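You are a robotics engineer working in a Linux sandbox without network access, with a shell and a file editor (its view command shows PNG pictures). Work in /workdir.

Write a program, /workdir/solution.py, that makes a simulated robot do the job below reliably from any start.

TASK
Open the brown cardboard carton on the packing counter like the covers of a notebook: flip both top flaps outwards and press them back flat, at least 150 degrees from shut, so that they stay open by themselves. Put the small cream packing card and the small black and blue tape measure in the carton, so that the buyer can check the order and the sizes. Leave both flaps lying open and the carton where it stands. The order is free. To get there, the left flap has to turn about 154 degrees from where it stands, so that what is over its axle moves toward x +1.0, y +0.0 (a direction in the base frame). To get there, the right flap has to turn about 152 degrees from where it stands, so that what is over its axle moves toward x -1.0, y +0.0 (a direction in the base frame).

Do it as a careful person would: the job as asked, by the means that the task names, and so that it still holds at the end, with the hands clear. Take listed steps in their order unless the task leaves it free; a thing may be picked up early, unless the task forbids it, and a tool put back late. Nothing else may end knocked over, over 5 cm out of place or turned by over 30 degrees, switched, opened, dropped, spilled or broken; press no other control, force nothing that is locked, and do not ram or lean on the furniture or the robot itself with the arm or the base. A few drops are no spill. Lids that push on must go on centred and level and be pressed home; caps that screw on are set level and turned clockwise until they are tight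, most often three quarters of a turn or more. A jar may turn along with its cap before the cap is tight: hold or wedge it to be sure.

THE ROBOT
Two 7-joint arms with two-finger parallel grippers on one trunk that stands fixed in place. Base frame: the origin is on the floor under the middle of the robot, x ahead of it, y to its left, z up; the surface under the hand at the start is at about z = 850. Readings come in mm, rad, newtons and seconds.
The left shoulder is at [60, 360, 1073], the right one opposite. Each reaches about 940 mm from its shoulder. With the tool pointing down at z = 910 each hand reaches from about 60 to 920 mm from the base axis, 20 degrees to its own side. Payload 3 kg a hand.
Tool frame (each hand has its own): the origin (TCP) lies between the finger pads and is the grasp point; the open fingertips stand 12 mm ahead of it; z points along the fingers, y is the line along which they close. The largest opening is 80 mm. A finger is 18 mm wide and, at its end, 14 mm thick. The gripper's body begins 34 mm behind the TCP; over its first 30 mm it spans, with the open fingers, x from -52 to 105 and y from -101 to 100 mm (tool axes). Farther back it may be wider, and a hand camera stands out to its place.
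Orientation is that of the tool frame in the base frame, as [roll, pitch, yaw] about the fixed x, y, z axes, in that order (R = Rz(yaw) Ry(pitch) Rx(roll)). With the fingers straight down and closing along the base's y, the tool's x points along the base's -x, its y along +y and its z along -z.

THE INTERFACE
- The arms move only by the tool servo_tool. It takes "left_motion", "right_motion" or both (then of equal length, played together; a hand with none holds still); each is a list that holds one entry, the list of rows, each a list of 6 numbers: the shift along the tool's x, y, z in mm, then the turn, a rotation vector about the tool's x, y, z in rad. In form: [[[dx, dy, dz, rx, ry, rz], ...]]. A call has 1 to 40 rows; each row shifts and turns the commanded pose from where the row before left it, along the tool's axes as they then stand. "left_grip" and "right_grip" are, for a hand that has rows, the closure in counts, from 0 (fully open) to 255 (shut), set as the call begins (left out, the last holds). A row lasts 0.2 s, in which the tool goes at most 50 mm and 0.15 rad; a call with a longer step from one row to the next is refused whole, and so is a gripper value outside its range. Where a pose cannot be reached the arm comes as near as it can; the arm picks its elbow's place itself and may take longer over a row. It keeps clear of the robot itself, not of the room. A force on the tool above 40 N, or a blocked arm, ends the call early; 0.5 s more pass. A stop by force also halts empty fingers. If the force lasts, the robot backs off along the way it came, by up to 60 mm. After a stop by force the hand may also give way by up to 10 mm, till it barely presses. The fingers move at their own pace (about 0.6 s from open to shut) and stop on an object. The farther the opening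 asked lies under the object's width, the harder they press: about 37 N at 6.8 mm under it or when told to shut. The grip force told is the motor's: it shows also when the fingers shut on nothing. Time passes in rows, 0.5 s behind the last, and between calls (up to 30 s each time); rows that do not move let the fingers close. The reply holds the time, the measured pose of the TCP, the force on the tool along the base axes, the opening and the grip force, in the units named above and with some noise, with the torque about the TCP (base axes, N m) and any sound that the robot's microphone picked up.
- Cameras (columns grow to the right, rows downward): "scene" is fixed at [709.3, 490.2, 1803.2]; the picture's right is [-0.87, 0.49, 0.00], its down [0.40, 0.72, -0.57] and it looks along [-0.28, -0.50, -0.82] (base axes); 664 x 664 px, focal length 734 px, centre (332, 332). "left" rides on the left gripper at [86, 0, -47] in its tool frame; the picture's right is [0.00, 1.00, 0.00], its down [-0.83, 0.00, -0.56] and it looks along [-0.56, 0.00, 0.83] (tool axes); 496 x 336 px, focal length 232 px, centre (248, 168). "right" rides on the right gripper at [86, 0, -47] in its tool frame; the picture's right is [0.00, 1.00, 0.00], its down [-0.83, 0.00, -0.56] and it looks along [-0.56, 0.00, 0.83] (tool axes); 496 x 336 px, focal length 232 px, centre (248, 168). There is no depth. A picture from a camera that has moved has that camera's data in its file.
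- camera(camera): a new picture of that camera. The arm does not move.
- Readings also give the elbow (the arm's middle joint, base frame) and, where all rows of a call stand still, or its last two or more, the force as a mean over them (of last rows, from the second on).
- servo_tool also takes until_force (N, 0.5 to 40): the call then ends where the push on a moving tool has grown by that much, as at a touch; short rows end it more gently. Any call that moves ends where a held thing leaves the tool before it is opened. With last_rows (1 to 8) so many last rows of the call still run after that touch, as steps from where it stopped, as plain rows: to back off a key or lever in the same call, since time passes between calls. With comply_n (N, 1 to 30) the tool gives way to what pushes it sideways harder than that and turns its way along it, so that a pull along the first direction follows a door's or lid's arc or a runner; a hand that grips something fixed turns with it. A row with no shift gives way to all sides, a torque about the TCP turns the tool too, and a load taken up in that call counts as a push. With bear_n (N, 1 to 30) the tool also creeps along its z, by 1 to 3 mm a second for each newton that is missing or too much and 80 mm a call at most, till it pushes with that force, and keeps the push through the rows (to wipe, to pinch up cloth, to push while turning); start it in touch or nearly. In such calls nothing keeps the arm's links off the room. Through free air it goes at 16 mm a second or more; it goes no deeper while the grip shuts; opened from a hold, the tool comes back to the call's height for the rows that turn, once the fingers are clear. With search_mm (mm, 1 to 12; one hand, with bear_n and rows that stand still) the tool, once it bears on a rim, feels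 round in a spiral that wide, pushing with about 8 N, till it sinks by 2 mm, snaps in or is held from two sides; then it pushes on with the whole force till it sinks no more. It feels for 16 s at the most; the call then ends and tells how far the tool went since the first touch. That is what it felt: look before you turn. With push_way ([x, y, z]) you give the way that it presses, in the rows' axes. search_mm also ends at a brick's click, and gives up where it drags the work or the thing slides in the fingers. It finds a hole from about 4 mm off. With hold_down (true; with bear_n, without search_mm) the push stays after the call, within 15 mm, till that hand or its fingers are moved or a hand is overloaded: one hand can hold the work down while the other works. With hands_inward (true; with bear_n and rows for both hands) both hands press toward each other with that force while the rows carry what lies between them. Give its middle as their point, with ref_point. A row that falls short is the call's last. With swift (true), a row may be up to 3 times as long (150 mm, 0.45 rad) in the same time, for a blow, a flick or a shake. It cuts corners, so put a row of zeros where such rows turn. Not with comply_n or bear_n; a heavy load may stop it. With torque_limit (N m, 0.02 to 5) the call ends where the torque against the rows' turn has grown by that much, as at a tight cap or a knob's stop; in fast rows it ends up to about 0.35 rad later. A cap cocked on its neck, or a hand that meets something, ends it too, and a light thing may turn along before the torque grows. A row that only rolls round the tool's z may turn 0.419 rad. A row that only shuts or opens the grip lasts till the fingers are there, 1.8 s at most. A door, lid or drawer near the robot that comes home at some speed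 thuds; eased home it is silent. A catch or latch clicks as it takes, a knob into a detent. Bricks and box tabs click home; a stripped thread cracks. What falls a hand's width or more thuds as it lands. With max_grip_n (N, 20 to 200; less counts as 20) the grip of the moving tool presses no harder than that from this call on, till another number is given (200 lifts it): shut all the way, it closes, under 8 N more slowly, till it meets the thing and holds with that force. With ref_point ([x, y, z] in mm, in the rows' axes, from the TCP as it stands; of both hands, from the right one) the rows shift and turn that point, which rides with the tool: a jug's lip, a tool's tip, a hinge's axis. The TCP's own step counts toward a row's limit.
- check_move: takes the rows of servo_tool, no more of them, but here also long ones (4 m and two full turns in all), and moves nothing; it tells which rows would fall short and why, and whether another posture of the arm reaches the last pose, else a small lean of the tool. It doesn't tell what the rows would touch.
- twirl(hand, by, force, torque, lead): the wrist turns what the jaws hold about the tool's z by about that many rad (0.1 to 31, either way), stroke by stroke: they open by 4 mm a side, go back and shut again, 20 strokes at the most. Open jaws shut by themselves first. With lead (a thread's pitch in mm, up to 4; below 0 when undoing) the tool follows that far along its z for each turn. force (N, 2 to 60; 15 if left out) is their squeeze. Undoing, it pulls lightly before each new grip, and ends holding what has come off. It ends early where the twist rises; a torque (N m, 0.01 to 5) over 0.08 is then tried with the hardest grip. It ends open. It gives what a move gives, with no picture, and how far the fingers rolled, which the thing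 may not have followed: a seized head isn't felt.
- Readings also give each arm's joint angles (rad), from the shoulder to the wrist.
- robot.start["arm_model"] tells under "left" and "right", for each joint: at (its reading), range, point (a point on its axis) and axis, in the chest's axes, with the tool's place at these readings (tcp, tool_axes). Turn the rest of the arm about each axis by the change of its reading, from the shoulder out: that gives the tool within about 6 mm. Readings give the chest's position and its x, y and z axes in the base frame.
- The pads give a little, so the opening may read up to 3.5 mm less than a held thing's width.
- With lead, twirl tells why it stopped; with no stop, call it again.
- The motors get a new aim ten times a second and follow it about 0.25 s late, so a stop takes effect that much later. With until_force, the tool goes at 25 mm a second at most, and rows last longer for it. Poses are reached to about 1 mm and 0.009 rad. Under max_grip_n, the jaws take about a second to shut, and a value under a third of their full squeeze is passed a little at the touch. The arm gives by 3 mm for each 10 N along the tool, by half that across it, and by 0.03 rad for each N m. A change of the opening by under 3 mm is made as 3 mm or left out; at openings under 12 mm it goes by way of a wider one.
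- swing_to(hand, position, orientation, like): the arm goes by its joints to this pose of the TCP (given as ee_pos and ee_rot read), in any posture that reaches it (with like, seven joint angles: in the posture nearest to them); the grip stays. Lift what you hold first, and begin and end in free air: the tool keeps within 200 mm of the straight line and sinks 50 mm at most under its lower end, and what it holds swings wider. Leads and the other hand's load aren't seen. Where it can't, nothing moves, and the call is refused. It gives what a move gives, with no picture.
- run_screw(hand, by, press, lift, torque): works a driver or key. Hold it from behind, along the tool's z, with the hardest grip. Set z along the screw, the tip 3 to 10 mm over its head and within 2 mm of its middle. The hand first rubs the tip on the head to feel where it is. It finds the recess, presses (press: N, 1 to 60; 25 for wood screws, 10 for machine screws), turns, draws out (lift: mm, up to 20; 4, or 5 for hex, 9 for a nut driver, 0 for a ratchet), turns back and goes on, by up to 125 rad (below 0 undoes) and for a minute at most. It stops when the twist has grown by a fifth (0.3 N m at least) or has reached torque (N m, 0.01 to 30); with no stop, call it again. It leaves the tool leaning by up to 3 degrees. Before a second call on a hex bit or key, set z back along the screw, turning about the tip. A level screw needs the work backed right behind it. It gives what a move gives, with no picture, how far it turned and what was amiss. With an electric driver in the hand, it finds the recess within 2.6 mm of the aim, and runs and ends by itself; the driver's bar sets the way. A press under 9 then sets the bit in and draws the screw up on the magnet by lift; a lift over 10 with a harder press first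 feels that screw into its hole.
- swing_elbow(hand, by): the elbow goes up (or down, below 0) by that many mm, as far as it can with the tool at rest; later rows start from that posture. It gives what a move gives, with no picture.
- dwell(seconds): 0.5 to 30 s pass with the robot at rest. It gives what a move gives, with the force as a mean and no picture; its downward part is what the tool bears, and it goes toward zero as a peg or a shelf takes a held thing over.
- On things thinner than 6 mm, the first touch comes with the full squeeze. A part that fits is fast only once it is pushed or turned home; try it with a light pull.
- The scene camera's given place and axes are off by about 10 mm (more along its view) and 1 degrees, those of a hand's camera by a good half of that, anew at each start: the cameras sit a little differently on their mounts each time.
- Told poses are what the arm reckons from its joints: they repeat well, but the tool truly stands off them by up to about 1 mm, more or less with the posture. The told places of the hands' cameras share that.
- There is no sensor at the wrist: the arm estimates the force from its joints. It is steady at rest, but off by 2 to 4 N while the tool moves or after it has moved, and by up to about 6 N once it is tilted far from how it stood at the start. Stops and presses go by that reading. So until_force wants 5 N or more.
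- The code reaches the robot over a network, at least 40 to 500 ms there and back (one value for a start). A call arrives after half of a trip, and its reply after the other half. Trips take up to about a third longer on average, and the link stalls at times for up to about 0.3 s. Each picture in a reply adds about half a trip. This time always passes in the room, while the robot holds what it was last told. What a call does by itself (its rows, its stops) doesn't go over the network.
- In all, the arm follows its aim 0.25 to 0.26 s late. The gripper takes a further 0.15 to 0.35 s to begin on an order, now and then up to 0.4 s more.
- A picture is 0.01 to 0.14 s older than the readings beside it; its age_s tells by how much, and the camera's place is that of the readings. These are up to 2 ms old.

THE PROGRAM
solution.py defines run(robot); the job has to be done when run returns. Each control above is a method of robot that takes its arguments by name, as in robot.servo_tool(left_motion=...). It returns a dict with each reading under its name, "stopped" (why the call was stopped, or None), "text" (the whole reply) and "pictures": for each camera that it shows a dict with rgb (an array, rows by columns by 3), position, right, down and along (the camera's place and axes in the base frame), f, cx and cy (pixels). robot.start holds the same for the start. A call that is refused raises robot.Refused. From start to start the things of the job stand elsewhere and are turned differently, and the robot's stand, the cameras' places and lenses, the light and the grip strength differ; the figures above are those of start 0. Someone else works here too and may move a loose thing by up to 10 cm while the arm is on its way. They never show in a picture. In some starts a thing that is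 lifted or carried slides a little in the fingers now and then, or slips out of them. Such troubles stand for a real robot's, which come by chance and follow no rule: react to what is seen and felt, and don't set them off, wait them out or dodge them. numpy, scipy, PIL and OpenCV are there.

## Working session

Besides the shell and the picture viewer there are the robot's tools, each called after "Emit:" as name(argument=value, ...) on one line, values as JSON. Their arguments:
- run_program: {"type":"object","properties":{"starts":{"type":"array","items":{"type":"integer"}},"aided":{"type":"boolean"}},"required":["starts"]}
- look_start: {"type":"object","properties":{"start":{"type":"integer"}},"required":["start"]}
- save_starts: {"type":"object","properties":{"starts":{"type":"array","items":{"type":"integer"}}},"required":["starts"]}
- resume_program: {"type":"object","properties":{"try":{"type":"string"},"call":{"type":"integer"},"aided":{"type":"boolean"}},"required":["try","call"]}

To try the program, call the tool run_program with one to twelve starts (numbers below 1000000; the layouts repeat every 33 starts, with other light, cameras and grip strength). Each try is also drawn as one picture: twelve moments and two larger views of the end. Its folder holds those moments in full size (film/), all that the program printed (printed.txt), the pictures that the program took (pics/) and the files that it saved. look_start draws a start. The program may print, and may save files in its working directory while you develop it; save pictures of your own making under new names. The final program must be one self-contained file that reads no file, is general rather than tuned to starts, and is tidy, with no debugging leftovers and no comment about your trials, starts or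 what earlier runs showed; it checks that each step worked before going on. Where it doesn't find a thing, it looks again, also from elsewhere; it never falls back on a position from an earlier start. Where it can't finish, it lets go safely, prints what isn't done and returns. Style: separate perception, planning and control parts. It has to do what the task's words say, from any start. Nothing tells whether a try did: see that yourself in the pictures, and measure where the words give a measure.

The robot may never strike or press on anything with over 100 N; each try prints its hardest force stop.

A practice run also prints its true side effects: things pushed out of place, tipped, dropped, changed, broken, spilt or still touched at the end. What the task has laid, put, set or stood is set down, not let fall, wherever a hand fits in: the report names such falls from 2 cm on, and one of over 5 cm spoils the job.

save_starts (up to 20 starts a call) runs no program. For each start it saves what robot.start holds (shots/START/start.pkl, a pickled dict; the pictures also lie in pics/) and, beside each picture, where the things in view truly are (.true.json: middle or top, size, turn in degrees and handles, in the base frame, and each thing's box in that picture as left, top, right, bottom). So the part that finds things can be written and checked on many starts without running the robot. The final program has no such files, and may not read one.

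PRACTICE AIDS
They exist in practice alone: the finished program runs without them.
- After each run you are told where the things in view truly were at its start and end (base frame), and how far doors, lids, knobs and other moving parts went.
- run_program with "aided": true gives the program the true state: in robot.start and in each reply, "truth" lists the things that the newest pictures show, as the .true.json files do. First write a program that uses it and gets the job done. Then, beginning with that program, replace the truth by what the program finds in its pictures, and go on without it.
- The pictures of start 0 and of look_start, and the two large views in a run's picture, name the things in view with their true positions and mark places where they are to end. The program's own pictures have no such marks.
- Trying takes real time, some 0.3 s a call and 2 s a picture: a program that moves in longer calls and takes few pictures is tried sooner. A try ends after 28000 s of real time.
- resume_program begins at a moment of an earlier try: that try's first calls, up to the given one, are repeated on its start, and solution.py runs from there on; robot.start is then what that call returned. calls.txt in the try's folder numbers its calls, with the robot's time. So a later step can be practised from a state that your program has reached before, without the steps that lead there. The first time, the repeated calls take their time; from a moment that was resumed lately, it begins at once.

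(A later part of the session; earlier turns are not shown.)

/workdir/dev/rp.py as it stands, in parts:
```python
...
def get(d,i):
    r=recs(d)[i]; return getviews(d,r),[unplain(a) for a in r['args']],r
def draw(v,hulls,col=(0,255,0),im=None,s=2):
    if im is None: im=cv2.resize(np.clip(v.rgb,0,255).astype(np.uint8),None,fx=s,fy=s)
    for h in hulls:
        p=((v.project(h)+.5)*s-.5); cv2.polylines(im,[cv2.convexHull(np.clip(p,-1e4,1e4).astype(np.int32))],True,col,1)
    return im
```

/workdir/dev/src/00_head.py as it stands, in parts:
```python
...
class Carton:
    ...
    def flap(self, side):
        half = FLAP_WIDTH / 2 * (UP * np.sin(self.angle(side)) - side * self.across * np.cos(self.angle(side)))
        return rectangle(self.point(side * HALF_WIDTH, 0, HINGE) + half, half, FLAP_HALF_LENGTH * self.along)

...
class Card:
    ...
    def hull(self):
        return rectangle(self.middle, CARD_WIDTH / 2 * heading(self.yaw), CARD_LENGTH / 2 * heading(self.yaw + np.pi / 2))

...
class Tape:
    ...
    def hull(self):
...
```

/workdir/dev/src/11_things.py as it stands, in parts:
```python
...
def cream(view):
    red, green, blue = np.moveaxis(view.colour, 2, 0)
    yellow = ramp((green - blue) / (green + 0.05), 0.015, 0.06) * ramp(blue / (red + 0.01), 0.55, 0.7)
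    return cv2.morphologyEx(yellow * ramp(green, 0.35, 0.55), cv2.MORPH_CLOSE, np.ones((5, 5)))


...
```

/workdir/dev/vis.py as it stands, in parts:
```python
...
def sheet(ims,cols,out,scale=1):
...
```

```bash
cd /workdir; cat dev/src/30_control.py dev/debug.py dev/rp.py dev/ls.py dev/sub.py dev/vis.py dev/mk.sh; ls runs
```

```text
# ======================================================================================
# Control
# ======================================================================================

FAST, SLOW, GENTLE = 40.0, 15.0, 5.0    # mm a row
GUARD = 12.0                            # N; a push that ends a move near things


def rows_along(path, step, angle):
    poses = path[:1] + in_steps(path, step, angle)
    return [[float(value) for value in (*a.local(b.position), *a.turn_to(b))] for a, b in zip(poses, poses[1:])]


def grip_counts(opening):
    return int(round(255 * (1 - opening / WIDE)))


class Arms:
    """The two arms and their cameras."""

    def __init__(self, robot):
        self.robot, self.state = robot, robot.start
        self.lenses = {hand: Lens() for hand in HANDS}
        chest = np.array(robot.start["chest position"])
        self.shoulders = {hand: chest + robot.start["arm_model"][hand]["point"][0] for hand in HANDS}

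    def pose(self, hand):
        return Pose(np.array(self.state[hand + "_ee_pos"], float),
                    Rotation.from_euler("xyz", self.state[hand + "_ee_rot"]).as_matrix())

    def opening(self, hand):
        return float(self.state[hand + "_gripper_width"])

    def view(self, hand, reply):
        return View(reply["pictures"][hand], hand, self.opening(hand), self.lenses[hand])

    def look(self, hand):
        return self.view(hand, self.robot.camera(camera=hand))

    def can_follow(self, hand, path):
        rows = rows_along([self.pose(hand)] + path, 1000.0, 2.0)
        try:
            return "would fall short" not in self.robot.check_move(**{hand + "_motion": [rows]})["text"]
        except self.robot.Refused:
            return False

    def servo(self, **arguments):
        """One call of the servo; gives why it was stopped, or None."""
        try:
            self.state = self.robot.servo_tool(**arguments)
        except self.robot.Refused as refusal:
            raise Setback(f"a move was refused: {refusal}") from refusal
        return self.state["stopped"]

    def feel(self, hand, path, step, opening=None, **options):
        """Follow a path as far as the tool gets; gives why it was stopped, or None."""
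        rows = rows_along([self.pose(hand)] + path, step, 0.13)
        if opening is not None:
            options[hand + "_grip"] = grip_counts(opening)
        for first in range(0, len(rows), 40):
            stopped = self.servo(**{hand + "_motion": [rows[first:first + 40]]}, **options)
            if stopped:
                return stopped
        return None

    def move(self, hand, path, step=FAST, opening=None, **options):
        stopped = self.feel(hand, path, step, opening, **options)
        if stopped or self.pose(hand).distance(path[-1]) > 15:
            raise Setback(stopped or f"the {hand} hand fell short")

    def move_both(self, goals):
        """Take both hands, with shut fingers, straight to poses in free air, as near as they get."""
        rows = {hand: rows_along([self.pose(hand), goal], FAST, 0.13)[:40] for hand, goal in goals.items()}
        count = max(len(part) for part in rows.values())
        self.servo(**{hand + "_motion": [part + [[0.0] * 6] * (count - len(part))] for hand, part in rows.items()},
                   **{hand + "_grip": grip_counts(SHUT) for hand in goals})

    def swing(self, hand, goal):
        try:
            self.state = self.robot.swing_to(hand=hand, position=goal.position.tolist(),
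                                             orientation=Rotation.from_matrix(goal.axes).as_euler("xyz").tolist())
        except self.robot.Refused as refusal:
            raise Setback(f"a swing was refused: {refusal}") from refusal

    def grip(self, hand, opening):
        self.servo(**{hand + "_motion": [[[0.0] * 6] * 3], hand + "_grip": grip_counts(opening)})

    def drag(self, hand, start, path, force):
        """From `start`, just above a surface: press down on it, and keep pressing along a path."""
        push = {"bear_n": force, "push_way": (-UP @ start.axes).tolist()}
        stopped = self.servo(**{hand + "_motion": [[[0.0] * 6] * 6]}, **push)
        sunk = (self.pose(hand).position - start.position) * UP
        if stopped or abs(sunk[2]) > 12:
            raise Setback(stopped or "the fingers did not bear on the card")
        self.move(hand, [pose.shifted(sunk) for pose in path], 8.0, **push)

    def set_down(self, hand, goal):
        """Lower what the hand holds till it touches, which is expected at `goal`."""
        self.move(hand, [goal.shifted(18 * UP)], SLOW)
        for _ in range(4):
            before = self.pose(hand).position[2]
            self.feel(hand, [goal.shifted(-6 * UP)], 2.0, until_force=6)
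            height = self.pose(hand).position[2]
            if height < goal.position[2] + 2 or height > before - 1.5:
                return




# ---- dev only
import time as _time, os as _os
np.set_printoptions(precision=1, suppress=True, linewidth=200)
_LOG=open('log.txt','w'); _TR={}; _N=Counter()
def _log(*a): print(*a,file=_LOG,flush=True)
class _Robot:
    def __init__(s,r): s.r=r; s.start=r.start; s.Refused=r.Refused; s.note(r.start); s.t=0
    def note(s,rep):
        t=rep.get('truth')
        if t:
            for x in (t.get('things',t) if isinstance(t,dict) else t): _TR[x['name']]=x
    def __getattr__(s,name):
        def call(**k):
            _N['all']+=1; rep=getattr(s.r,name)(**k); s.note(rep); _N[name]+=1
            if name=='check_move':
                if 'fall short' in rep['text']: _log('      check',rep['text'].split('(',1)[-1][:90].replace('\n',' '))
            elif name!='camera':
                hs=[h for h in HANDS if h+'_motion' in k or k.get('hand')==h]
                if len(hs)==1:
                    h=hs[0]; _log('      #%d %5.1f %s'%(_N['all'],rep['time'],h[0]),len(k.get(h+'_motion',[[]])[0]),np.array(rep[h+'_ee_pos']),'F',rep[h+'_ft_force'],'w',rep[h+'_gripper_width'],'q',np.array(rep[h+'_joint angles']),'ez',rep[h+'_elbow'][2],(rep['stopped'] or '')[:110],*[x for x in rep if 'sound' in x and rep[x]])
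            return rep
        return call
def _T(k):
    r=[t for n,t in _TR.items() if k in n]; return r[0] if r else None
import pickle as _pk, dataclasses as _dc
_REC=[]
_view=Arms.view
def _v(self,hand,reply):
    v=_view(self,hand,reply); v.tag=(_N['camera'],hand,self.opening(hand)); v.arms=self; return v
Arms.view=_v
def _plain(x):
    if _dc.is_dataclass(x): return (type(x).__name__,{f.name:_plain(getattr(x,f.name)) for f in _dc.fields(x)})
    return x
def _rec(name,views,a,r):
    _REC.append(dict(fn=name,views=[v.tag+tuple(v.arms.lenses[v.hand]) for v in views],args=[_plain(x) for x in a],res=_plain(r),truth=copy.deepcopy(_TR)))
def _wrap(name):
    f=globals()[name]
    def g(views,*a):
        t0=_time.time(); r=f(views,*a); s=''; _rec(name,views,a,r)
        if r and name=='find_carton':
            s=np.array([r.x,r.y,*np.degrees([r.yaw,r.plus_angle,r.minus_angle])]); t=_T('carton')
            if t: s=f"{s} err {np.array([r.x-t['centre'][0],r.y-t['centre'][1],np.degrees(folded(r.yaw-deg(t['yaw'])))])} true {_T('left flap')['now']} {_T('right flap')['now']}"
        elif r:
            t=_T('packing card' if name=='find_card' else 'tape measure'); s=f"{r.middle} {np.degrees(r.yaw):.0f} {getattr(r,'upright','')}"
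            if t: s+=f" err {np.array([*(r.middle-t['centre']),np.degrees(folded(r.yaw-deg(t['yaw']+90*(name=='find_card'))))])}"
        _log('   ','[%d]'%(len(_REC)-1),name,len(views),s or None,'%.1fs'%(_time.time()-t0)); return r
    globals()[name]=g
for _n in ('find_carton','find_card','find_tape'): _wrap(_n)
_choose=Job.choose
def _c(self,plans,load=None):
    t0=_time.time(); p,r=_choose(self,plans,load); _log('    plan',p.hand,p.start.position,'z',np.round(p.start.axes[:,2],2).tolist(),'cost %.0f room %.0f open %.0f'%(p.cost,p.room,p.opening),'%.1fs'%(_time.time()-t0)); return p,r
Job.choose=_c
for _n in ('open_flap','put_tape','put_card','take_stock'):
    def _mk(n,f):
        def g(self,*a):
            _log(n,*a)
            try: return f(self,*a)
            except Setback as e: _log('  SETBACK',e); raise
        return g
    setattr(Job,_n,_mk(_n,getattr(Job,_n)))
_SK=[]; _hc=held_card
def held_card(s): _SK.append(s); return _hc(s)
_cif=card_in_fingers
def card_in_fingers(v):
    r=_cif(v); _rec('card_in_fingers',[v],[],r); t=_T('packing card'); s=''
    if t:
        tool=Pose(v.told.position-v.told.axes@CAMERA_AXES.T@CAMERA_PLACE,v.told.axes@CAMERA_AXES.T); s=tool.local(np.array(t['centre'])),held_card(_SK[-1]).mean(0)
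    _log('    in fingers',r,s); return r
_grip=Arms.grip
def _g(self,hand,opening):
    def show(tag):
        rep=self.robot.r.camera(camera='scene'); self.robot.note(rep); _N['camera']+=1; k=_T('packing card'); _log('    card',tag,k['centre'],k['tilt'],k['foot_top_z'])
    card=opening==WIDE and _TR and self.opening(hand)<5
    if card: show('before')
    _grip(self,hand,opening)
    if card: show('after')
Arms.grip=_g
_run=run
def run(robot):
    t0=_time.time()
    try: _run(_Robot(robot))
    finally: _pk.dump(_REC,open('rec.pkl','wb'))
    _log('END',dict(_N),'%.0fs'%(_time.time()-t0))
import glob,time,sys,pickle,os
os.chdir('/workdir/dev')
exec(''.join(open(f).read() for f in sorted(glob.glob('src/[012]*.py'))))
import vis
np.set_printoptions(precision=1,suppress=True,linewidth=200)
def T(tr,k):
    r=[t for n,t in tr.items() if k in n]; return r[0] if r else None
def unplain(x):
    if isinstance(x,tuple) and len(x)==2 and x[0]=='Scene': x[1].setdefault('shoulders',None)
    if isinstance(x,tuple) and len(x)==2 and isinstance(x[1],dict): return globals()[x[0]](**{k:unplain(v) for k,v in x[1].items()})
    return x
def rundir(n): return n if os.path.isdir(n) else '../runs/'+n
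def recs(d): return pickle.load(open(rundir(d)+'/rec.pkl','rb'))
def picfile(d,n,h):
    fs=sorted(glob.glob(rundir(d)+'/pics/*.png')); return f'{rundir(d)}/pics/000_{h}.png' if n==0 else [f for f in fs if '/000_' not in f][n-1]
def getviews(d,r): return [View(vis.load(picfile(d,f,h)),h,o,Lens(m,t)) for f,h,o,m,t in r['views']]
def get(d,i):
    r=recs(d)[i]; return getviews(d,r),[unplain(a) for a in r['args']],r
def draw(v,hulls,col=(0,255,0),im=None,s=2):
    if im is None: im=cv2.resize(np.clip(v.rgb,0,255).astype(np.uint8),None,fx=s,fy=s)
    for h in hulls:
        p=((v.project(h)+.5)*s-.5); cv2.polylines(im,[cv2.convexHull(np.clip(p,-1e4,1e4).astype(np.int32))],True,col,1)
    return im
import sys,glob,re
for n in sys.argv[1:]:
  for d in sorted(glob.glob('/workdir/runs/'+n+'*')):
    print('==',d.split('/')[-1]); chk=0
    for l in open(d+'/log.txt'):
        l=l.rstrip()
        if l.startswith('      check'): chk+=1; continue
        if l.startswith('      #'): continue
        m=re.search(r'(find_\w+) .*err \[(.*?)\]',l)
        if m:
            e=[abs(float(x)) for x in m[2].split()]
            bad=max(e[:2])>(3.5 if 'tape' not in l else 5) or e[-1]>(8 if 'tape' in l else 3)
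            t=re.search(r'\[([^\[]*)\] err .* true (\S+) (\S+)',l)
            if t:
                a=sorted(map(float,t[1].split()[-2:])); b=sorted(map(float,t.groups()[1:])); bad|=max(abs(a[0]-b[0]),abs(a[1]-b[1]))>4
            if not bad: continue
        if l.startswith('take_stock'): continue
        if l.startswith('    plan'):
            c=float(re.search(r'cost (\S+)',l)[1]); r=float(re.search(r'room (\S+)',l)[1])
            if not chk and r>=10 and c<150: continue
        print(re.sub(r' +',' ',l)[:150],f'<{chk} checks failed>' if chk else ''); chk=0
def sub(f,a,b):
    f='/workdir/dev/'+f; s=open(f).read(); assert s.count(a)==1,(f,a,s.count(a)); open(f,'w').write(s.replace(a,b))
import json,numpy as np,cv2,glob,pickle
from PIL import Image
def load(path):
    j=json.load(open(path[:-4]+'.json')); p={k:(np.array(v) if isinstance(v,list) else v) for k,v in j.items()}
    p['rgb']=np.array(Image.open(path).convert('RGB')); return p
def proj(p,P):
    d=np.asarray(P,float)-p['position']; z=d@p['along']
    return np.stack([p['cx']+p['f']*(d@p['right'])/z,p['cy']+p['f']*(d@p['down'])/z],-1)
def back(p,uv,z):
    uv=np.asarray(uv,float); d=p['along']+(uv[...,:1]-p['cx'])/p['f']*p['right']+(uv[...,1:]-p['cy'])/p['f']*p['down']
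    return p['position']+d*((z-p['position'][2])/d[...,2:])
def rect(p,x0,x1,y0,y1,z,s=2):
    X,Y=np.meshgrid(np.arange(x1,x0,-s),np.arange(y1,y0,-s),indexing='ij')
    uv=proj(p,np.stack([X,Y,X*0+z],-1)).astype(np.float32)-.5
    return cv2.remap(p['rgb'],uv[...,0],uv[...,1],cv2.INTER_LINEAR)
def sheet(ims,cols,out,scale=1):
    ims=[np.array(Image.open(i).convert('RGB')) if isinstance(i,str) else i for i in ims]
    ims=[cv2.resize(i,None,fx=scale,fy=scale,interpolation=cv2.INTER_AREA if scale<1 else cv2.INTER_CUBIC) for i in ims]
    h=max(i.shape[0] for i in ims); w=max(i.shape[1] for i in ims); r=(len(ims)+cols-1)//cols
    S=np.zeros((r*h,cols*w,3),np.uint8)
    for k,i in enumerate(ims):
        if i.ndim==2: i=np.dstack([i]*3)
        S[k//cols*h:k//cols*h+i.shape[0],k%cols*w:k%cols*w+i.shape[1]]=i
    Image.fromarray(S).save(out)
cd /workdir; cat dev/src/*.py > solution.py; [ "$1" = clean ] || cat dev/debug.py >> solution.py; python3 -c "import ast;ast.parse(open('solution.py').read())"; wc -l solution.py
003_start0
004_start0
005_start0
006_start32
007_start3
008_start41
008_start45
008_start48
008_start51
008_start56
008_start68
009_start0
010_start0
011_start0
012_start0
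013_start17
013_start19
013_start2
013_start23
013_start29
013_start8
014_start0
015_start0
016_start0
017_start0
017_start19
017_start2
017_start23
017_start29
017_start8
018_start0
018_start19
018_start2
018_start23
018_start29
018_start8
019_start2
020_start1
020_start15
020_start19
020_start2
020_start23
020_start25
020_start29
020_start4
020_start6
```

```bash
cd /workdir; python3 dev/ls.py 020_start15 020_start2 020_start4 | cut -c1-160 | head -150
```

```text
== 020_start15
open_flap 1 
 [6] find_tape 2 [401.6 193.3 883.5] 69 True err [ 0.6 -1.7 0.5 8.5] 0.2s 
open_flap -1 
 [8] find_carton 1 [472.2 -50.3 -0. 160.9 0.6] err [ 0.2 -0.3 -0. ] true 166.3 -0.0 0.0s 
 [9] find_carton 1 None 0.1s 
 SETBACK the carton is not where it was 
 [11] find_tape 2 [401.4 193.6 883.5] 68 True err [ 0.4 -1.4 0.5 8.1] 0.1s 
open_flap -1 
 [14] find_carton 1 None 0.1s 
 SETBACK the carton is not where it was 
open_flap -1 
 [19] find_carton 1 None 0.0s 
 SETBACK the carton is not where it was 
 [21] find_tape 2 [401.4 193.5 883.5] 68 True err [ 0.4 -1.5 0.5 8.4] 0.1s 
open_flap -1 
 [24] find_carton 1 None 0.1s 
 SETBACK the carton is not where it was 
 [26] find_tape 2 [401.6 193.3 883.5] 68 True err [ 0.6 -1.7 0.5 8.2] 0.0s 
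open_flap -1 
 [29] find_carton 1 None 0.1s 
 SETBACK the carton is not where it was 
 [31] find_tape 2 [401.7 193.4 883.5] 68 True err [ 0.7 -1.6 0.5 8.1] 0.0s 
put_tape 
 [35] find_tape 1 [399. 197.9 883.5] 69 True err [-2. 2.9 0.5 8.7] 0.1s 
put_card 
 SETBACK the card is not in sight, or the carton is not open 
put_card 
 SETBACK the card is not in sight, or the carton is not open 
put_card 
 SETBACK the card is not in sight, or the carton is not open 
put_card 
 SETBACK the card is not in sight, or the carton is not open 
put_card 
 SETBACK the card is not in sight, or the carton is not open 
END {'all': 124, 'servo_tool': 52, 'camera': 49, 'check_move': 23} 271s 
== 020_start2
open_flap -1 
open_flap 1 
 [9] find_carton 1 None 0.1s 
 SETBACK the carton is not where it was 
open_flap 1 
 [14] find_carton 1 None 0.1s 
 SETBACK the carton is not where it was 
open_flap 1 
 [19] find_carton 1 None 0.1s 
 SETBACK the carton is not where it was 
open_flap 1 
 [24] find_carton 1 None 0.1s 
 SETBACK the carton is not where it was 
open_flap 1 
 [29] find_carton 1 None 0.0s 
 SETBACK the carton is not where it was 
put_tape 
 [34] find_tape 1 None 0.0s 
 SETBACK the tape measure is not where it was 
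put_tape 
 [39] find_tape 1 None 0.0s 
 SETBACK the tape measure is not where it was 
 [41] find_tape 2 [472.9 267.1 866. ] 286 False err [ 3.9 -6.9 -17. -64.9] 0.2s 
put_tape 
 plan left [461. 308.4 928.4] z [0.16, -0.55, -0.82] cost 56 room 3 open 80 0.6s 
 [45] find_tape 1 None 0.1s 
 SETBACK the tape measure is not where it was 
 [47] find_tape 2 [469.4 269.2 866. ] 1 False err [ 0.4 -4.8 -17. 9.7] 0.3s 
put_tape 
 plan left [469.1 294.8 937.5] z [0.0, -0.34, -0.94] cost 76 room 6 open 80 0.7s 
 [49] find_tape 1 [465.6 280.7 866. ] 15 False err [ -3.4 6.7 -17. 24.3] 0.1s 
 [52] find_tape 1 None 0.0s 
 SETBACK the tape measure is not where it was 
put_tape 
 plan left [470.6 295.2 937.5] z [-0.01, -0.34, -0.94] cost 76 room 6 open 80 0.6s 
 [58] find_tape 1 None 0.0s 
 SETBACK the tape measure is not where it was 
 [60] find_tape 2 [469.4 269.2 866. ] -0 False err [ 0.4 -4.8 -17. 9. ] 0.2s 
put_card 
 SETBACK the card is not in sight, or the carton is not open 
 [63] find_tape 2 [469.3 268.8 866. ] -0 False err [ 0.3 -5.2 -17. 8.9] 0.1s 
put_card 
 SETBACK the card is not in sight, or the carton is not open 
 [66] find_tape 2 [469.5 268.9 866. ] -0 False err [ 0.5 -5.1 -17. 8.9] 0.1s 
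put_card 
 SETBACK the card is not in sight, or the carton is not open 
 [69] find_tape 2 [469.7 268.5 866. ] -1 False err [ 0.7 -5.5 -17. 7.6] 0.1s 
put_card 
 SETBACK the card is not in sight, or the carton is not open 
 [72] find_tape 2 [469.3 268.5 866. ] -1 False err [ 0.3 -5.5 -17. 7.8] 0.1s 
put_card 
 SETBACK the card is not in sight, or the carton is not open 
 [75] find_tape 2 [470.1 268.8 866. ] -2 False err [ 1.1 -5.2 -17. 7.2] 0.1s 
END {'all': 178, 'servo_tool': 73, 'camera': 68, 'check_move': 37} 331s 
== 020_start23
open_flap 1 
put_tape 
 [9] find_tape 1 None 0.1s 
 SETBACK the tape measure is not where it was 
put_tape 
 [14] find_tape 1 None 0.1s 
 SETBACK the tape measure is not where it was 
put_tape 
 [19] find_tape 1 None 0.0s 
 SETBACK the tape measure is not where it was 
put_tape 
 [24] find_tape 1 None 0.1s 
 SETBACK the tape measure is not where it was 
put_tape 
 [29] find_tape 1 None 0.1s 
 SETBACK the tape measure is not where it was 
open_flap -1 
 [34] find_carton 1 None 0.7s 
 SETBACK the carton is not where it was 
open_flap -1 
 [39] find_carton 1 None 0.8s 
 SETBACK the carton is not where it was 
open_flap -1 
 [44] find_carton 1 [612.7 90.4 -62.1 15.1 3.9] err [-86.3 52.4 -0.1] true 166.5 -0.0 0.6s 
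 SETBACK it has been moved 
open_flap -1 
 [49] find_carton 1 [613.6 90.7 -62.1 15.1 4. ] err [-85.4 52.7 -0.1] true 166.5 -0.0 0.8s 
 SETBACK it has been moved 
open_flap -1 
 [54] find_carton 1 None 0.6s 
 SETBACK the carton is not where it was 
put_card 
 SETBACK the card is not in sight, or the carton is not open 
put_card 
 SETBACK the card is not in sight, or the carton is not open 
put_card 
 SETBACK the card is not in sight, or the carton is not open 
put_card 
 SETBACK the card is not in sight, or the carton is not open 
put_card 
 SETBACK the card is not in sight, or the carton is not open 
END {'all': 170, 'servo_tool': 71, 'camera': 64, 'check_move': 35} 396s 
== 020_start25
open_flap 1 
open_flap -1 
 [10] find_carton 1 None 0.1s 
 SETBACK the carton is not where it was 
open_flap -1 
 [15] find_carton 1 None 0.1s 
 SETBACK the carton is not where it was 
open_flap -1 
 [20] find_carton 1 None 0.1s 
 SETBACK the carton is not where it was 
open_flap -1 
 [25] find_carton 1 None 0.1s 
 SETBACK the carton is not where it was 
open_flap -1 
 [30] find_carton 1 None 0.1s 
```

```bash
cd /workdir/dev; cat > t6.py <<'E'
exec(open('/workdir/dev/rp.py').read())
ims=[]
for d,i in [('020_start15',8),('020_start15',9),('020_start2',9),('020_start23',34),('020_start2',34),('020_start23',9)]:
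    v,a,r=get(d,i)
    if r['fn']=='find_carton': h=[a[0].flap(1),a[0].flap(-1)]
    else: h=[a[1].hull()]
    ims.append(draw(v[0],h,s=1.3))
vis.sheet(ims,2,'a.png')
E
python3 t6.py
```

```text
(no output)
```

View /workdir/dev/a.png

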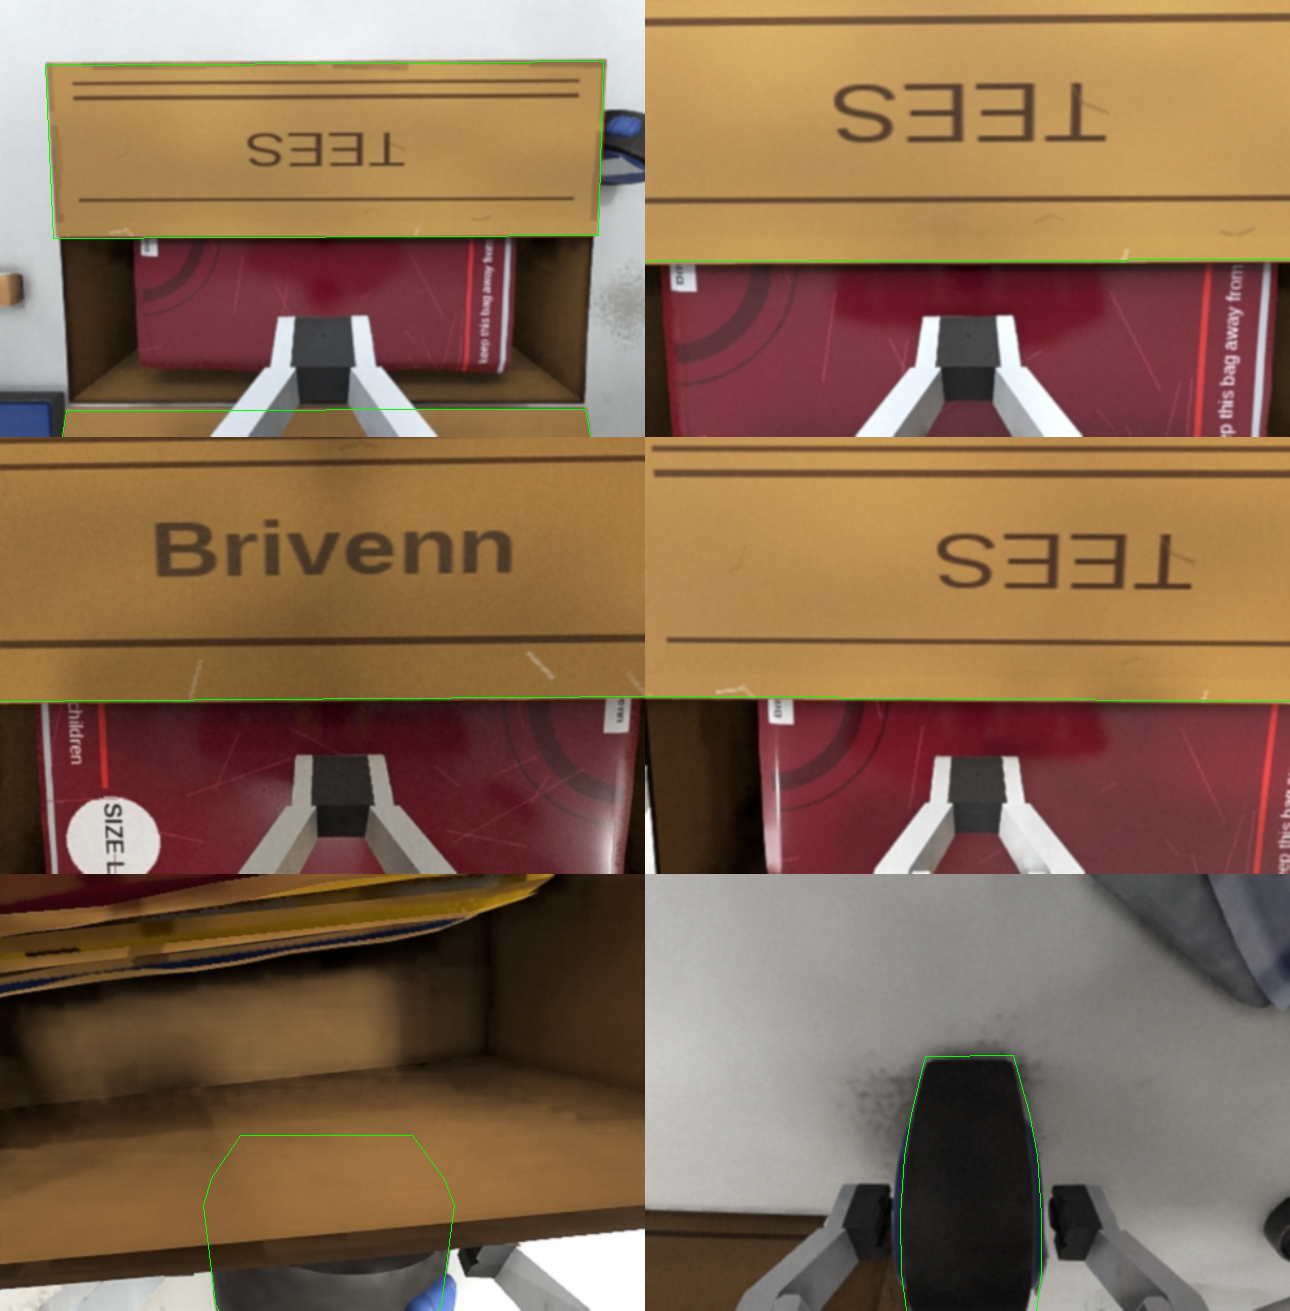

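```bash
cd /workdir; python3 dev/ls.py 020_start1/ 2>/dev/null | head -0; grep -v '^      ' runs/020_start1/log.txt | cut -c1-150 | head -60; echo; grep -v '^      ' runs/020_start19/log.txt | cut -c1-150 | grep -A14 put_card | head -40
```

```text
    [0] find_carton 12 [537.5 105.7   3.6   9.7  13.4] err [ 0.5 -0.3 -0.4] true 10.8 12.9 0.6s
    [1] find_tape 12 [332.9 260.6 883.5] 49 True err [0.9 0.6 0.5 1.9] 1.3s
    [2] find_card 12 [ 409.7 -320.3  850.5] -0  err [-0.3 -0.3  0.5 -0.1] 0.2s
open_flap 1
    plan right [ 520.8  104.6 1075.6] z [0.5, 0.03, -0.87] cost 49 room 40 open 0 12.0s
    [3] find_carton 1 [538.3 105.9   3.5  11.9  13.7] err [ 1.3 -0.1 -0.5] true 10.8 12.9 0.1s
    plan right [ 522.4  104.9 1079.9] z [0.5, 0.03, -0.87] cost 49 room 40 open 0 0.5s
    [4] find_carton 1 [535.6 105.7   3.6  18.1  11.1] err [-1.4 -0.3 -0.4] true 10.8 12.9 0.1s
take_stock
    [5] find_carton 2 [540.4 105.3   3.6 166.7   1.3] err [ 1.4 -0.7 -0.4] true 166.9 0.1 0.1s
    [6] find_tape 2 [333.  260.9 883.5] 49 True err [1.  0.9 0.5 2.1] 0.1s
    [7] find_card 2 [ 410.  -321.   850.5] -0  err [-0.  -1.   0.5 -0.2] 0.0s
put_tape
    plan right [316.2 241.5 983.5] z [0.22, 0.26, -0.94] cost 71 room 9 open 54 0.8s
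    [8] find_tape 1 [333.9 262.6 883.5] 48 True err [1.9 2.6 0.5 1.4] 0.1s
    plan right [316.9 243.5 983.5] z [0.23, 0.26, -0.94] cost 71 room 9 open 54 0.6s
    [9] find_tape 1 [335.4 262.2 883.5] 46 True err [ 3.4  2.2  0.5 -1.4] 0.0s
    plan right [ 591.1  192.6 1037. ] z [-0.02, 0.34, -0.94] cost 100 room 38 open 54 0.8s
take_stock
    [10] find_carton 2 [540.6 105.1   3.6 166.6   1. ] err [ 1.6 -0.9 -0.4] true 166.9 0.1 0.1s
    [11] find_tape 2 [591.4 191.3 962.5] 92 True err [-0.6  1.3  1.5 -2. ] 0.0s
    [12] find_card 2 [ 409.9 -321.3  850.5] -0  err [-0.1 -1.3  0.5 -0.2] 0.0s
open_flap -1
    plan left [ 563.2   36.4 1063.4] z [-0.5, -0.03, -0.87] cost 26 room 18 open 0 0.6s
    [13] find_carton 1 [538.8 106.8   3.7 166.6   2.4] err [-0.2  0.8 -0.3] true 166.9 0.1 0.1s
    plan left [ 561.4   38.1 1063.4] z [-0.5, -0.03, -0.87] cost 26 room 17 open 0 0.6s
    [14] find_carton 1 [540.1 104.7   3.6 166.6   0.2] err [ 1.1 -1.3 -0.4] true 166.9 0.1 0.0s
take_stock
    [15] find_carton 2 [535.9 105.5   2.9 167.5 166.4] err [-0.1 -0.5 -0.1] true 168.5 166.3 0.1s
    [16] find_tape 2 [591.2 191.7 962.5] 90 True err [ 0.2  1.7  1.5 -2.8] 0.0s
    [17] find_card 2 [ 410.1 -321.3  850.5] 0  err [ 0.1 -1.3  0.5  0.4] 0.0s
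put_card
    plan right [ 263.6 -175.3  939.4] z [0.63, -0.64, -0.44] cost 38 room 10 open 80 1.8s
    plan right [ 432.3 -321.2  969.4] z [-0.5, -0.0, -0.87] cost 0 room 21 open 80 0.3s
    [18] find_card 1 [ 410.8 -320.1  850.5] -0  err [ 0.8 -0.1  0.5 -0. ] 0.0s
    plan right [ 433.  -320.1  969.4] z [-0.5, 0.0, -0.87] cost 0 room 20 open 80 0.5s
    [19] find_card 1 [ 410.7 -319.7  850.5] 0  err [0.7 0.3 0.5 0. ] 0.0s
    [20] find_card 1 [ 310.6 -238.8  850.5] 1  err [0.6 0.2 0.5 0.4] 0.0s
    plan right [ 332.8 -238.3  969.4] z [-0.5, -0.01, -0.87] cost 0 room 38 open 80 0.5s
    [21] find_card 1 [ 311.  -238.3  850.5] 1  err [1.  0.7 0.5 0.2] 0.0s
    plan right [ 333.2 -237.8  969.4] z [-0.5, -0.01, -0.87] cost 0 room 38 open 80 0.4s
    [22] find_card 1 None 0.1s
  SETBACK the card is not where it was
take_stock
    [23] find_carton 2 [535.7 105.6   2.9 167.2 166.2] err [-0.3 -0.4 -0.1] true 168.5 166.3 0.0s
    [24] find_tape 2 [591.  191.5 962.5] 90 True err [-0.   1.5  1.5 -3.1] 0.0s
    [25] find_card 2 None 0.0s
    [26] find_carton 8 [536.  106.    2.9 167.4 166. ] err [-0.   0.  -0.1] true 168.5 166.3 0.3s
    [27] find_tape 8 [591.5 191.6 962.5] 94 True err [0.5 1.6 1.5 0.6] 0.1s
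    [28] find_card 8 None 0.1s
    [29] find_carton 8 [535.8 106.    2.9 167.5 166.3] err [-0.2  0.  -0.1] true 168.5 166.3 0.2s
    [30] find_tape 8 [591.4 191.3 962.5] 94 True err [0.4 1.3 1.5 1.2] 0.1s
    [31] find_card 8 None 0.1s
put_card
  SETBACK the card is not in sight, or the carton is not open
take_stock
    [32] find_carton 2 [535.7 105.7   3.  167.3 166.4] err [-0.3 -0.3 -0. ] true 168.5 166.3 0.1s
    [33] find_tape 2 [590.6 192.1 962.5] 91 True err [-0.4  2.1  1.5 -1.6] 0.0s
    [34] find_card 2 None 0.0s
    [35] find_carton 8 [535.8 105.9   2.9 167.3 165.9] err [-0.2 -0.1 -0.1] true 168.5 166.3 0.2s

put_card
    plan right [ 412.2 -194.9  939.4] z [0.71, -0.5, -0.5] cost 34 room 23 open 80 3.0s
    plan right [ 577.7 -323.1  968.4] z [-0.26, 0.0, -0.97] cost 16 room 27 open 80 0.9s
    [37] find_card 1 [ 559.8 -321.5  850.5] 0  err [-0.2 -1.5  0.5  0. ] 0.0s
    plan right [ 578.2 -321.5  968.4] z [-0.26, -0.0, -0.97] cost 16 room 27 open 80 1.1s
    [38] find_card 1 [ 559.8 -320.4  850.5] 0  err [-0.2 -0.4  0.5  0. ] 0.0s
    [39] find_card 1 [ 474.1 -264.2  850.5] 2  err [ 0.1 -1.2  0.5 -0.2] 0.0s
    plan right [ 496.3 -263.5  969.4] z [-0.5, -0.02, -0.87] cost 0 room 26 open 80 1.0s
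    [40] find_card 1 [ 474.3 -264.1  850.5] 2  err [ 0.3 -1.1  0.5 -0.1] 0.0s
    plan right [ 496.5 -263.4  969.4] z [-0.5, -0.02, -0.87] cost 0 room 26 open 80 0.8s
    [41] find_card 1 None 0.1s
  SETBACK the card is not where it was
take_stock
    [42] find_carton 2 [691.8 106.8  13.7 167.3 166.9] err [-0.2 -2.2 -0.3] true 167.9 165.7 0.1s
    [43] find_tape 2 [518.7 440.2 883.5] 163 True err [-0.3 -0.8  0.5 -0.9] 0.1s
--
put_card
    plan right [ 412.2 -191.7  939.4] z [0.71, -0.5, -0.5] cost 24 room 23 open 80 3.1s
    plan right [ 497.1 -264.4  969.4] z [-0.5, -0.03, -0.87] cost 0 room 23 open 80 0.6s
    [45] find_card 1 [ 474.  -264.   850.5] 2  err [ 0.  -1.   0.5 -0.1] 0.0s
    plan right [ 496.2 -263.3  969.4] z [-0.5, -0.02, -0.87] cost 0 room 23 open 80 0.9s
    [46] find_card 1 None 0.1s
  SETBACK the card is not where it was
take_stock
    [47] find_carton 2 [691.8 107.   13.7 167.3 166.8] err [-0.2 -2.  -0.3] true 167.9 165.7 0.0s
    [48] find_tape 2 [518.6 440.3 883.5] 163 True err [-0.4 -0.7  0.5 -1.2] 0.0s
    [49] find_card 2 [ 474.7 -265.6  850.5] 3  err [ 0.7 -2.6  0.5  0.8] 0.1s
put_card
    plan right [ 412.2 -191.6  939.4] z [0.71, -0.5, -0.5] cost 24 room 23 open 80 2.8s
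    plan right [ 496.9 -264.6  969.4] z [-0.5, -0.02, -0.87] cost 0 room 23 open 80 0.8s
    [50] find_card 1 [ 474.3 -264.1  850.5] 2  err [ 0.3 -1.1  0.5 -0.1] 0.0s
    plan right [ 496.5 -263.4  969.4] z [-0.5, -0.02, -0.87] cost 0 room 23 open 80 0.9s
    [51] find_card 1 None 0.1s
  SETBACK the card is not where it was
take_stock
    [52] find_carton 2 [691.8 107.   13.7 167.2 166.8] err [-0.2 -2.  -0.3] true 167.9 165.7 0.0s
    [53] find_tape 2 [518.7 440.2 883.5] 163 True err [-0.3 -0.8  0.5 -1.1] 0.0s
    [54] find_card 2 [ 474.5 -265.6  850.5] 2  err [ 0.5 -2.6  0.5  0.4] 0.1s
put_card
    plan right [ 412.2 -191.6  939.4] z [0.71, -0.5, -0.5] cost 24 room 23 open 80 2.5s
```

```bash
cd /workdir/dev; cat > t6.py <<'E'
exec(open('/workdir/dev/rp.py').read())
ims=[]
for d,i in [('020_start1',19),('020_start1',22),('020_start19',41)]:
    v,a,r=get(d,i); ims.append(draw(v[0],[a[1].hull()],s=1))
card=get('020_start1',22)[1][1]
v,a,r=get('020_start1',28)
for x in v[::2][:0]+v[1::2]: ims.append(draw(x,[card.hull()],s=1))
v,a,r=get('020_start1',25); ims.append(draw(v[1],[card.hull()],s=1))
ims.append(cream(v[1])*255)
print(a[0].edge,card)
vis.sheet(ims,3,'a.png')
E
python3 t6.py; grep -A16 '\[37\]' ../runs/020_start19/log.txt | cut -c1-130; grep -A12 '\[18\]' ../runs/020_start1/log.txt | cut -c1-130
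```

```text
295.87439739042014 Card(x=np.float64(310.9965983432828), y=np.float64(-238.26340661662462), yaw=np.float64(0.02122435074907214), level=850.0)
    [37] find_card 1 [ 559.8 -321.5  850.5] 0  err [-0.2 -1.5  0.5  0. ] 0.0s
    plan right [ 578.2 -321.5  968.4] z [-0.26, -0.0, -0.97] cost 16 room 27 open 80 1.1s
      #114 206.8 r 1 [ 577.9 -321.8  968.9] F [-1.7, 0.1, -0.3] w 79.9 q [ 0.4  0.2 -0.3  2.1  0.1  1.2  0. ] ez 1368.1 
      #115 208.5 r 4 [ 578.8 -321.1  883.1] F [-1.5, -0.5, -0.7] w 79.9 q [ 0.4  0.3 -0.4  2.1  0.2  1.  -0. ] ez 1344.1 
      #116 210.0 r 3 [ 578.1 -321.4  868.2] F [-1.6, 0.2, 0.4] w 79.9 q [ 0.4  0.4 -0.3  2.1  0.2  0.9 -0.1] ez 1339.0 
    [38] find_card 1 [ 559.8 -320.4  850.5] 0  err [-0.2 -0.4  0.5  0. ] 0.0s
      #118 212.8 r 6 [ 578.2 -321.4  864.6] F [-3.7, -0.1, 6.4] w 79.9 q [ 0.4  0.4 -0.3  2.1  0.2  0.9 -0.1] ez 1337.9 
      #119 217.1 r 17 [ 469.4 -251.4  864.5] F [0.6, -1.4, 7.2] w 79.9 q [ 0.5  0.1 -0.3  2.5  0.1  0.8  0.1] ez 1375.1 
      #120 219.0 r 5 [ 469.9 -250.9  966.3] F [-1.3, 0.0, -1.2] w 79.9 q [ 0.5 -0.1 -0.3  2.4  0.   1.1  0.2] ez 1394.2 
    [39] find_card 1 [ 474.1 -264.2  850.5] 2  err [ 0.1 -1.2  0.5 -0.2] 0.0s
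    plan right [ 496.3 -263.5  969.4] z [-0.5, -0.02, -0.87] cost 0 room 26 open 80 1.0s
      #123 222.3 r 6 [ 496.  -262.8  970.1] F [-2.2, -1.3, 0.3] w 79.9 q [ 0.5  0.1 -0.3  2.1  0.1  1.4  0.1] ez 1374.9 
    [40] find_card 1 [ 474.3 -264.1  850.5] 2  err [ 0.3 -1.1  0.5 -0.1] 0.0s
    plan right [ 496.5 -263.4  969.4] z [-0.5, -0.02, -0.87] cost 0 room 26 open 80 0.8s
      #126 224.5 r 1 [ 496.6 -263.7  969. ] F [-2.4, -0.8, 0.6] w 79.9 q [ 0.5  0.1 -0.3  2.1  0.1  1.4  0.1] ez 1375.2 
      #127 226.2 r 4 [ 495.8 -263.4  884.6] F [-2.0, 0.1, 0.2] w 79.9 q [ 0.5  0.3 -0.3  2.2  0.2  1.2  0. ] ez 1352.1 
      #128 228.0 r 4 [ 497.  -263.3  868.7] F [-1.8, -1.5, 1.2] w 79.9 q [ 0.5  0.3 -0.3  2.2  0.2  1.2  0. ] ez 1346.9 
    [18] find_card 1 [ 410.8 -320.1  850.5] -0  err [ 0.8 -0.1  0.5 -0. ] 0.0s
    plan right [ 433.  -320.1  969.4] z [-0.5, 0.0, -0.87] cost 0 room 20 open 80 0.5s
      #74 117.7 r 1 [ 432.2 -320.1  969.2] F [0.2, -0.4, -0.8] w 80.0 q [ 0.  -0.1  0.1  2.4  0.1  1.3  0.1] ez 1392.9 
      #75 119.2 r 4 [ 433.8 -320.5  884.5] F [0.9, -0.7, -1.6] w 80.0 q [0.  0.1 0.1 2.4 0.  1.1 0.1] ez 1378.0 
      #76 120.7 r 4 [ 433.1 -319.8  869.3] F [0.8, 0.3, -0.9] w 80.0 q [0.  0.1 0.1 2.4 0.  1.1 0.1] ez 1374.0 
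    [19] find_card 1 [ 410.7 -319.7  850.5] 0  err [0.7 0.3 0.5 0. ] 0.0s
      #78 122.8 r 6 [ 433.7 -320.1  865.2] F [-0.4, 0.7, 6.1] w 80.0 q [0.  0.2 0.1 2.4 0.  1.1 0.1] ez 1371.9 
      #79 127.1 r 18 [ 325.7 -231.6  865.5] F [3.7, -2.0, 5.9] w 79.8 q [ 0.1 -0.1  0.2  2.7  0.2  1.   0.2] ez 1393.1 
      #80 128.9 r 5 [ 325.1 -231.1  967.7] F [0.2, 0.0, -2.7] w 80.0 q [ 0.1 -0.3  0.2  2.7  0.2  1.3  0.2] ez 1398.9 
    [20] find_card 1 [ 310.6 -238.8  850.5] 1  err [0.6 0.2 0.5 0.4] 0.0s
    plan right [ 332.8 -238.3  969.4] z [-0.5, -0.01, -0.87] cost 0 room 38 open 80 0.5s
      #83 130.2 r 1 [ 332.8 -239.   969.1] F [-0.4, 0.2, -2.6] w 80.0 q [ 0.1 -0.3  0.2  2.6  0.2  1.3  0.2] ez 1399.1 
    [21] find_card 1 [ 311.  -238.3  850.5] 1  err [1.  0.7 0.5 0.2] 0.0s
```

View /workdir/dev/a.png

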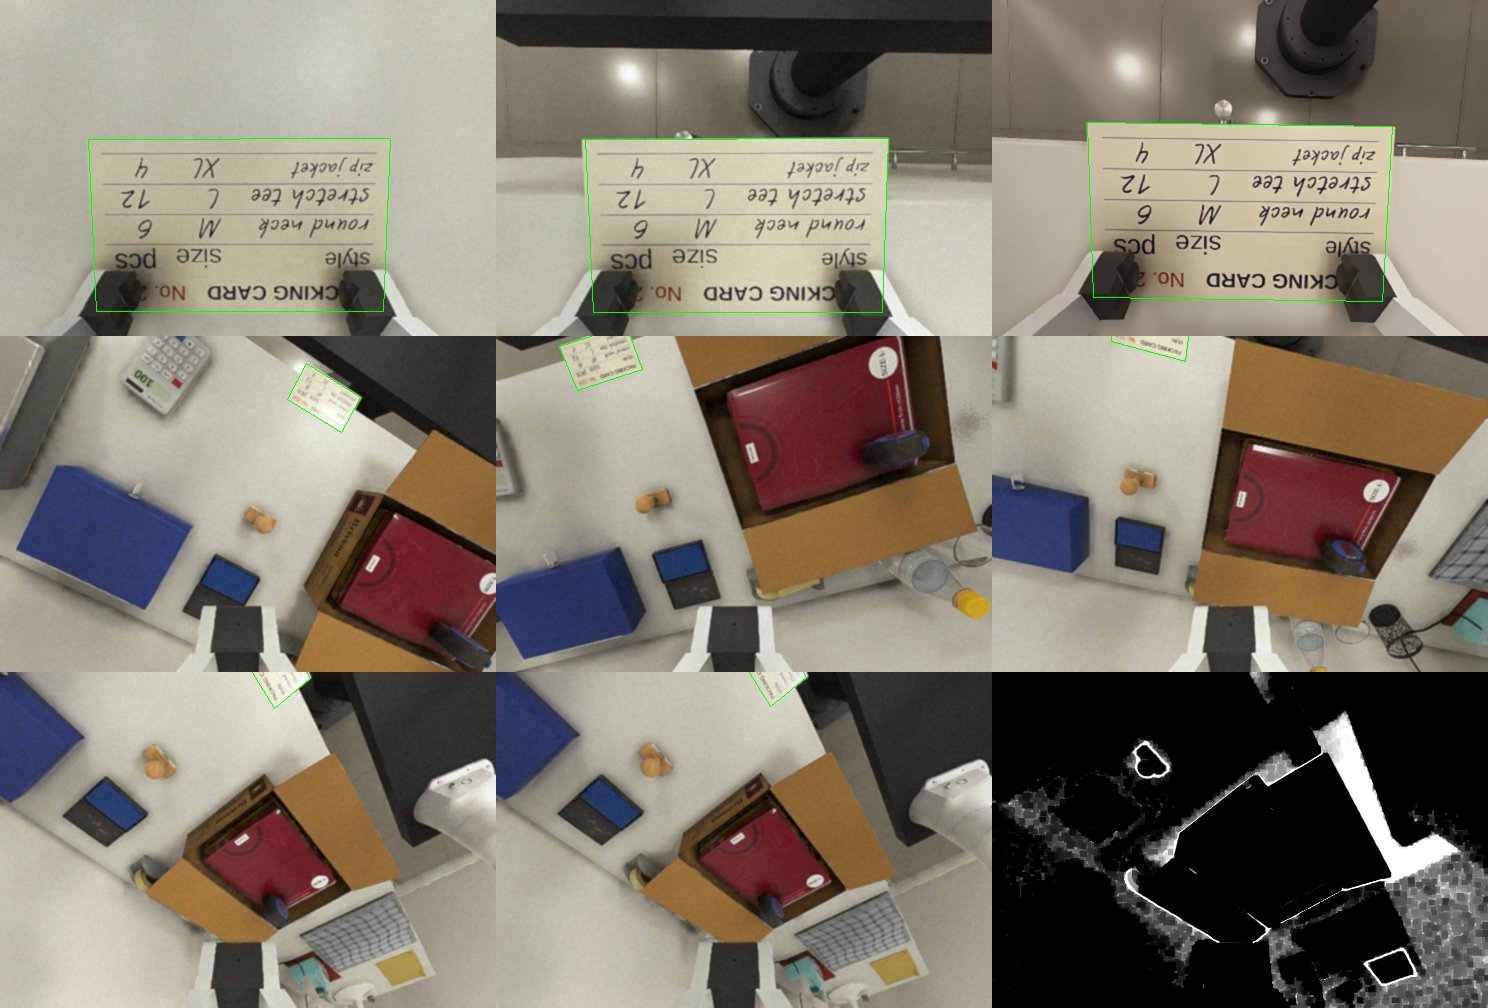

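```bash
cd /workdir; grep -n -E 'put_tape|SETBACK|find_tape|open_flap' runs/020_start4/log.txt | cut -c1-140 | head -40; cat runs/020_start4/printed.txt | head -20; ls runs/020_start4
```

```text
2:    [1] find_tape 12 [344.9 212.1 883.5] 16 True err [ 0.9  2.1  0.5 -2.2] 1.4s
4:open_flap 1
20:    [6] find_tape 2 [345.3 212.5 883.5] 23 True err [1.3 2.5 0.5 5. ] 0.1s
22:put_tape
25:    [8] find_tape 1 [346.3 209.4 883.5] 15 True err [ 2.3 -0.6  0.5 -3. ] 0.1s
29:    [9] find_tape 1 None 0.1s
30:  SETBACK the tape measure is not where it was
36:    [11] find_tape 2 [345.  212.6 883.5] 23 True err [1.  2.6 0.5 5.3] 0.3s
38:put_tape
41:    [13] find_tape 1 [346.2 209.6 883.5] 15 True err [ 2.2 -0.4  0.5 -2.9] 0.1s
45:    [14] find_tape 1 [347.  211.  883.5] 17 True err [ 3.   1.   0.5 -0.5] 0.1s
51:  SETBACK stopped in row 4 (left hand): the held thing left the tool; the commanded pose is now the measured one
56:    [16] find_tape 2 [365.3 197.1 866. ] 192 False err [ 0.3  2.1  0.  -3.5] 0.3s
58:put_tape
61:    [18] find_tape 1 [348.  129.6 866. ] 196 False err [ 1.  -0.4  0.   0. ] 0.1s
64:    [19] find_tape 1 [348.3 131.3 866. ] 203 False err [1.3 1.3 0.  6.8] 0.0s
68:    [20] find_tape 1 None 0.1s
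69:  SETBACK the tape measure is not where it was
75:    [22] find_tape 2 [348.6 130.2 866. ] 287 False err [  1.6   0.2   0.  -88.6] 0.4s
77:put_tape
80:    [24] find_tape 1 None 0.1s
81:  SETBACK the tape measure is not where it was
87:    [26] find_tape 2 [348.3 130.1 866. ] 287 False err [  1.3   0.1   0.  -88.9] 0.4s
89:put_tape
92:    [28] find_tape 1 None 0.3s
93:  SETBACK the tape measure is not where it was
99:    [30] find_tape 2 [348.4 130.  866. ] 287 False err [  1.4   0.    0.  -89. ] 0.4s
101:open_flap -1
109:  SETBACK the carton is not where it was
114:    [35] find_tape 2 [348.3 130.8 866. ] 287 False err [  1.3   0.8   0.  -89. ] 0.3s
116:open_flap -1
124:  SETBACK the carton is not where it was
129:    [40] find_tape 2 [348.2 130.2 866. ] 287 False err [  1.2   0.2   0.  -89.1] 0.1s
131:open_flap -1
139:  SETBACK the carton is not where it was
144:    [45] find_tape 2 [348.4 130.7 866. ] 287 False err [  1.4   0.7   0.  -89.2] 0.1s
146:open_flap -1
154:  SETBACK the carton is not where it was
159:    [50] find_tape 2 [348.6 129.8 866. ] 287 False err [  1.6  -0.2   0.  -89. ] 0.3s
161:open_flap -1
put the tape measure in: the tape measure is not where it was
put the tape measure in: stopped in row 4 (left hand): the held thing left the tool; the commanded pose is now the measured one
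put the tape measure in: the tape measure is not where it was
put the tape measure in: the tape measure is not where it was
put the tape measure in: the tape measure is not where it was
open the near flap: the carton is not where it was
open the near flap: the carton is not where it was
open the near flap: the carton is not where it was
open the near flap: the carton is not where it was
open the near flap: the carton is not where it was
put the card in: the card is not in sight, or the carton is not open
put the card in: the card is not in sight, or the carton is not open
put the card in: the card is not in sight, or the carton is not open
put the card in: the card is not in sight, or the carton is not open
put the card in: the card is not in sight, or the carton is not open
Not done: put the tape measure in, open the near flap, put the card in
calls.txt
film
film.png
log.txt
pics
printed.txt
rec.pkl
solution.py
```

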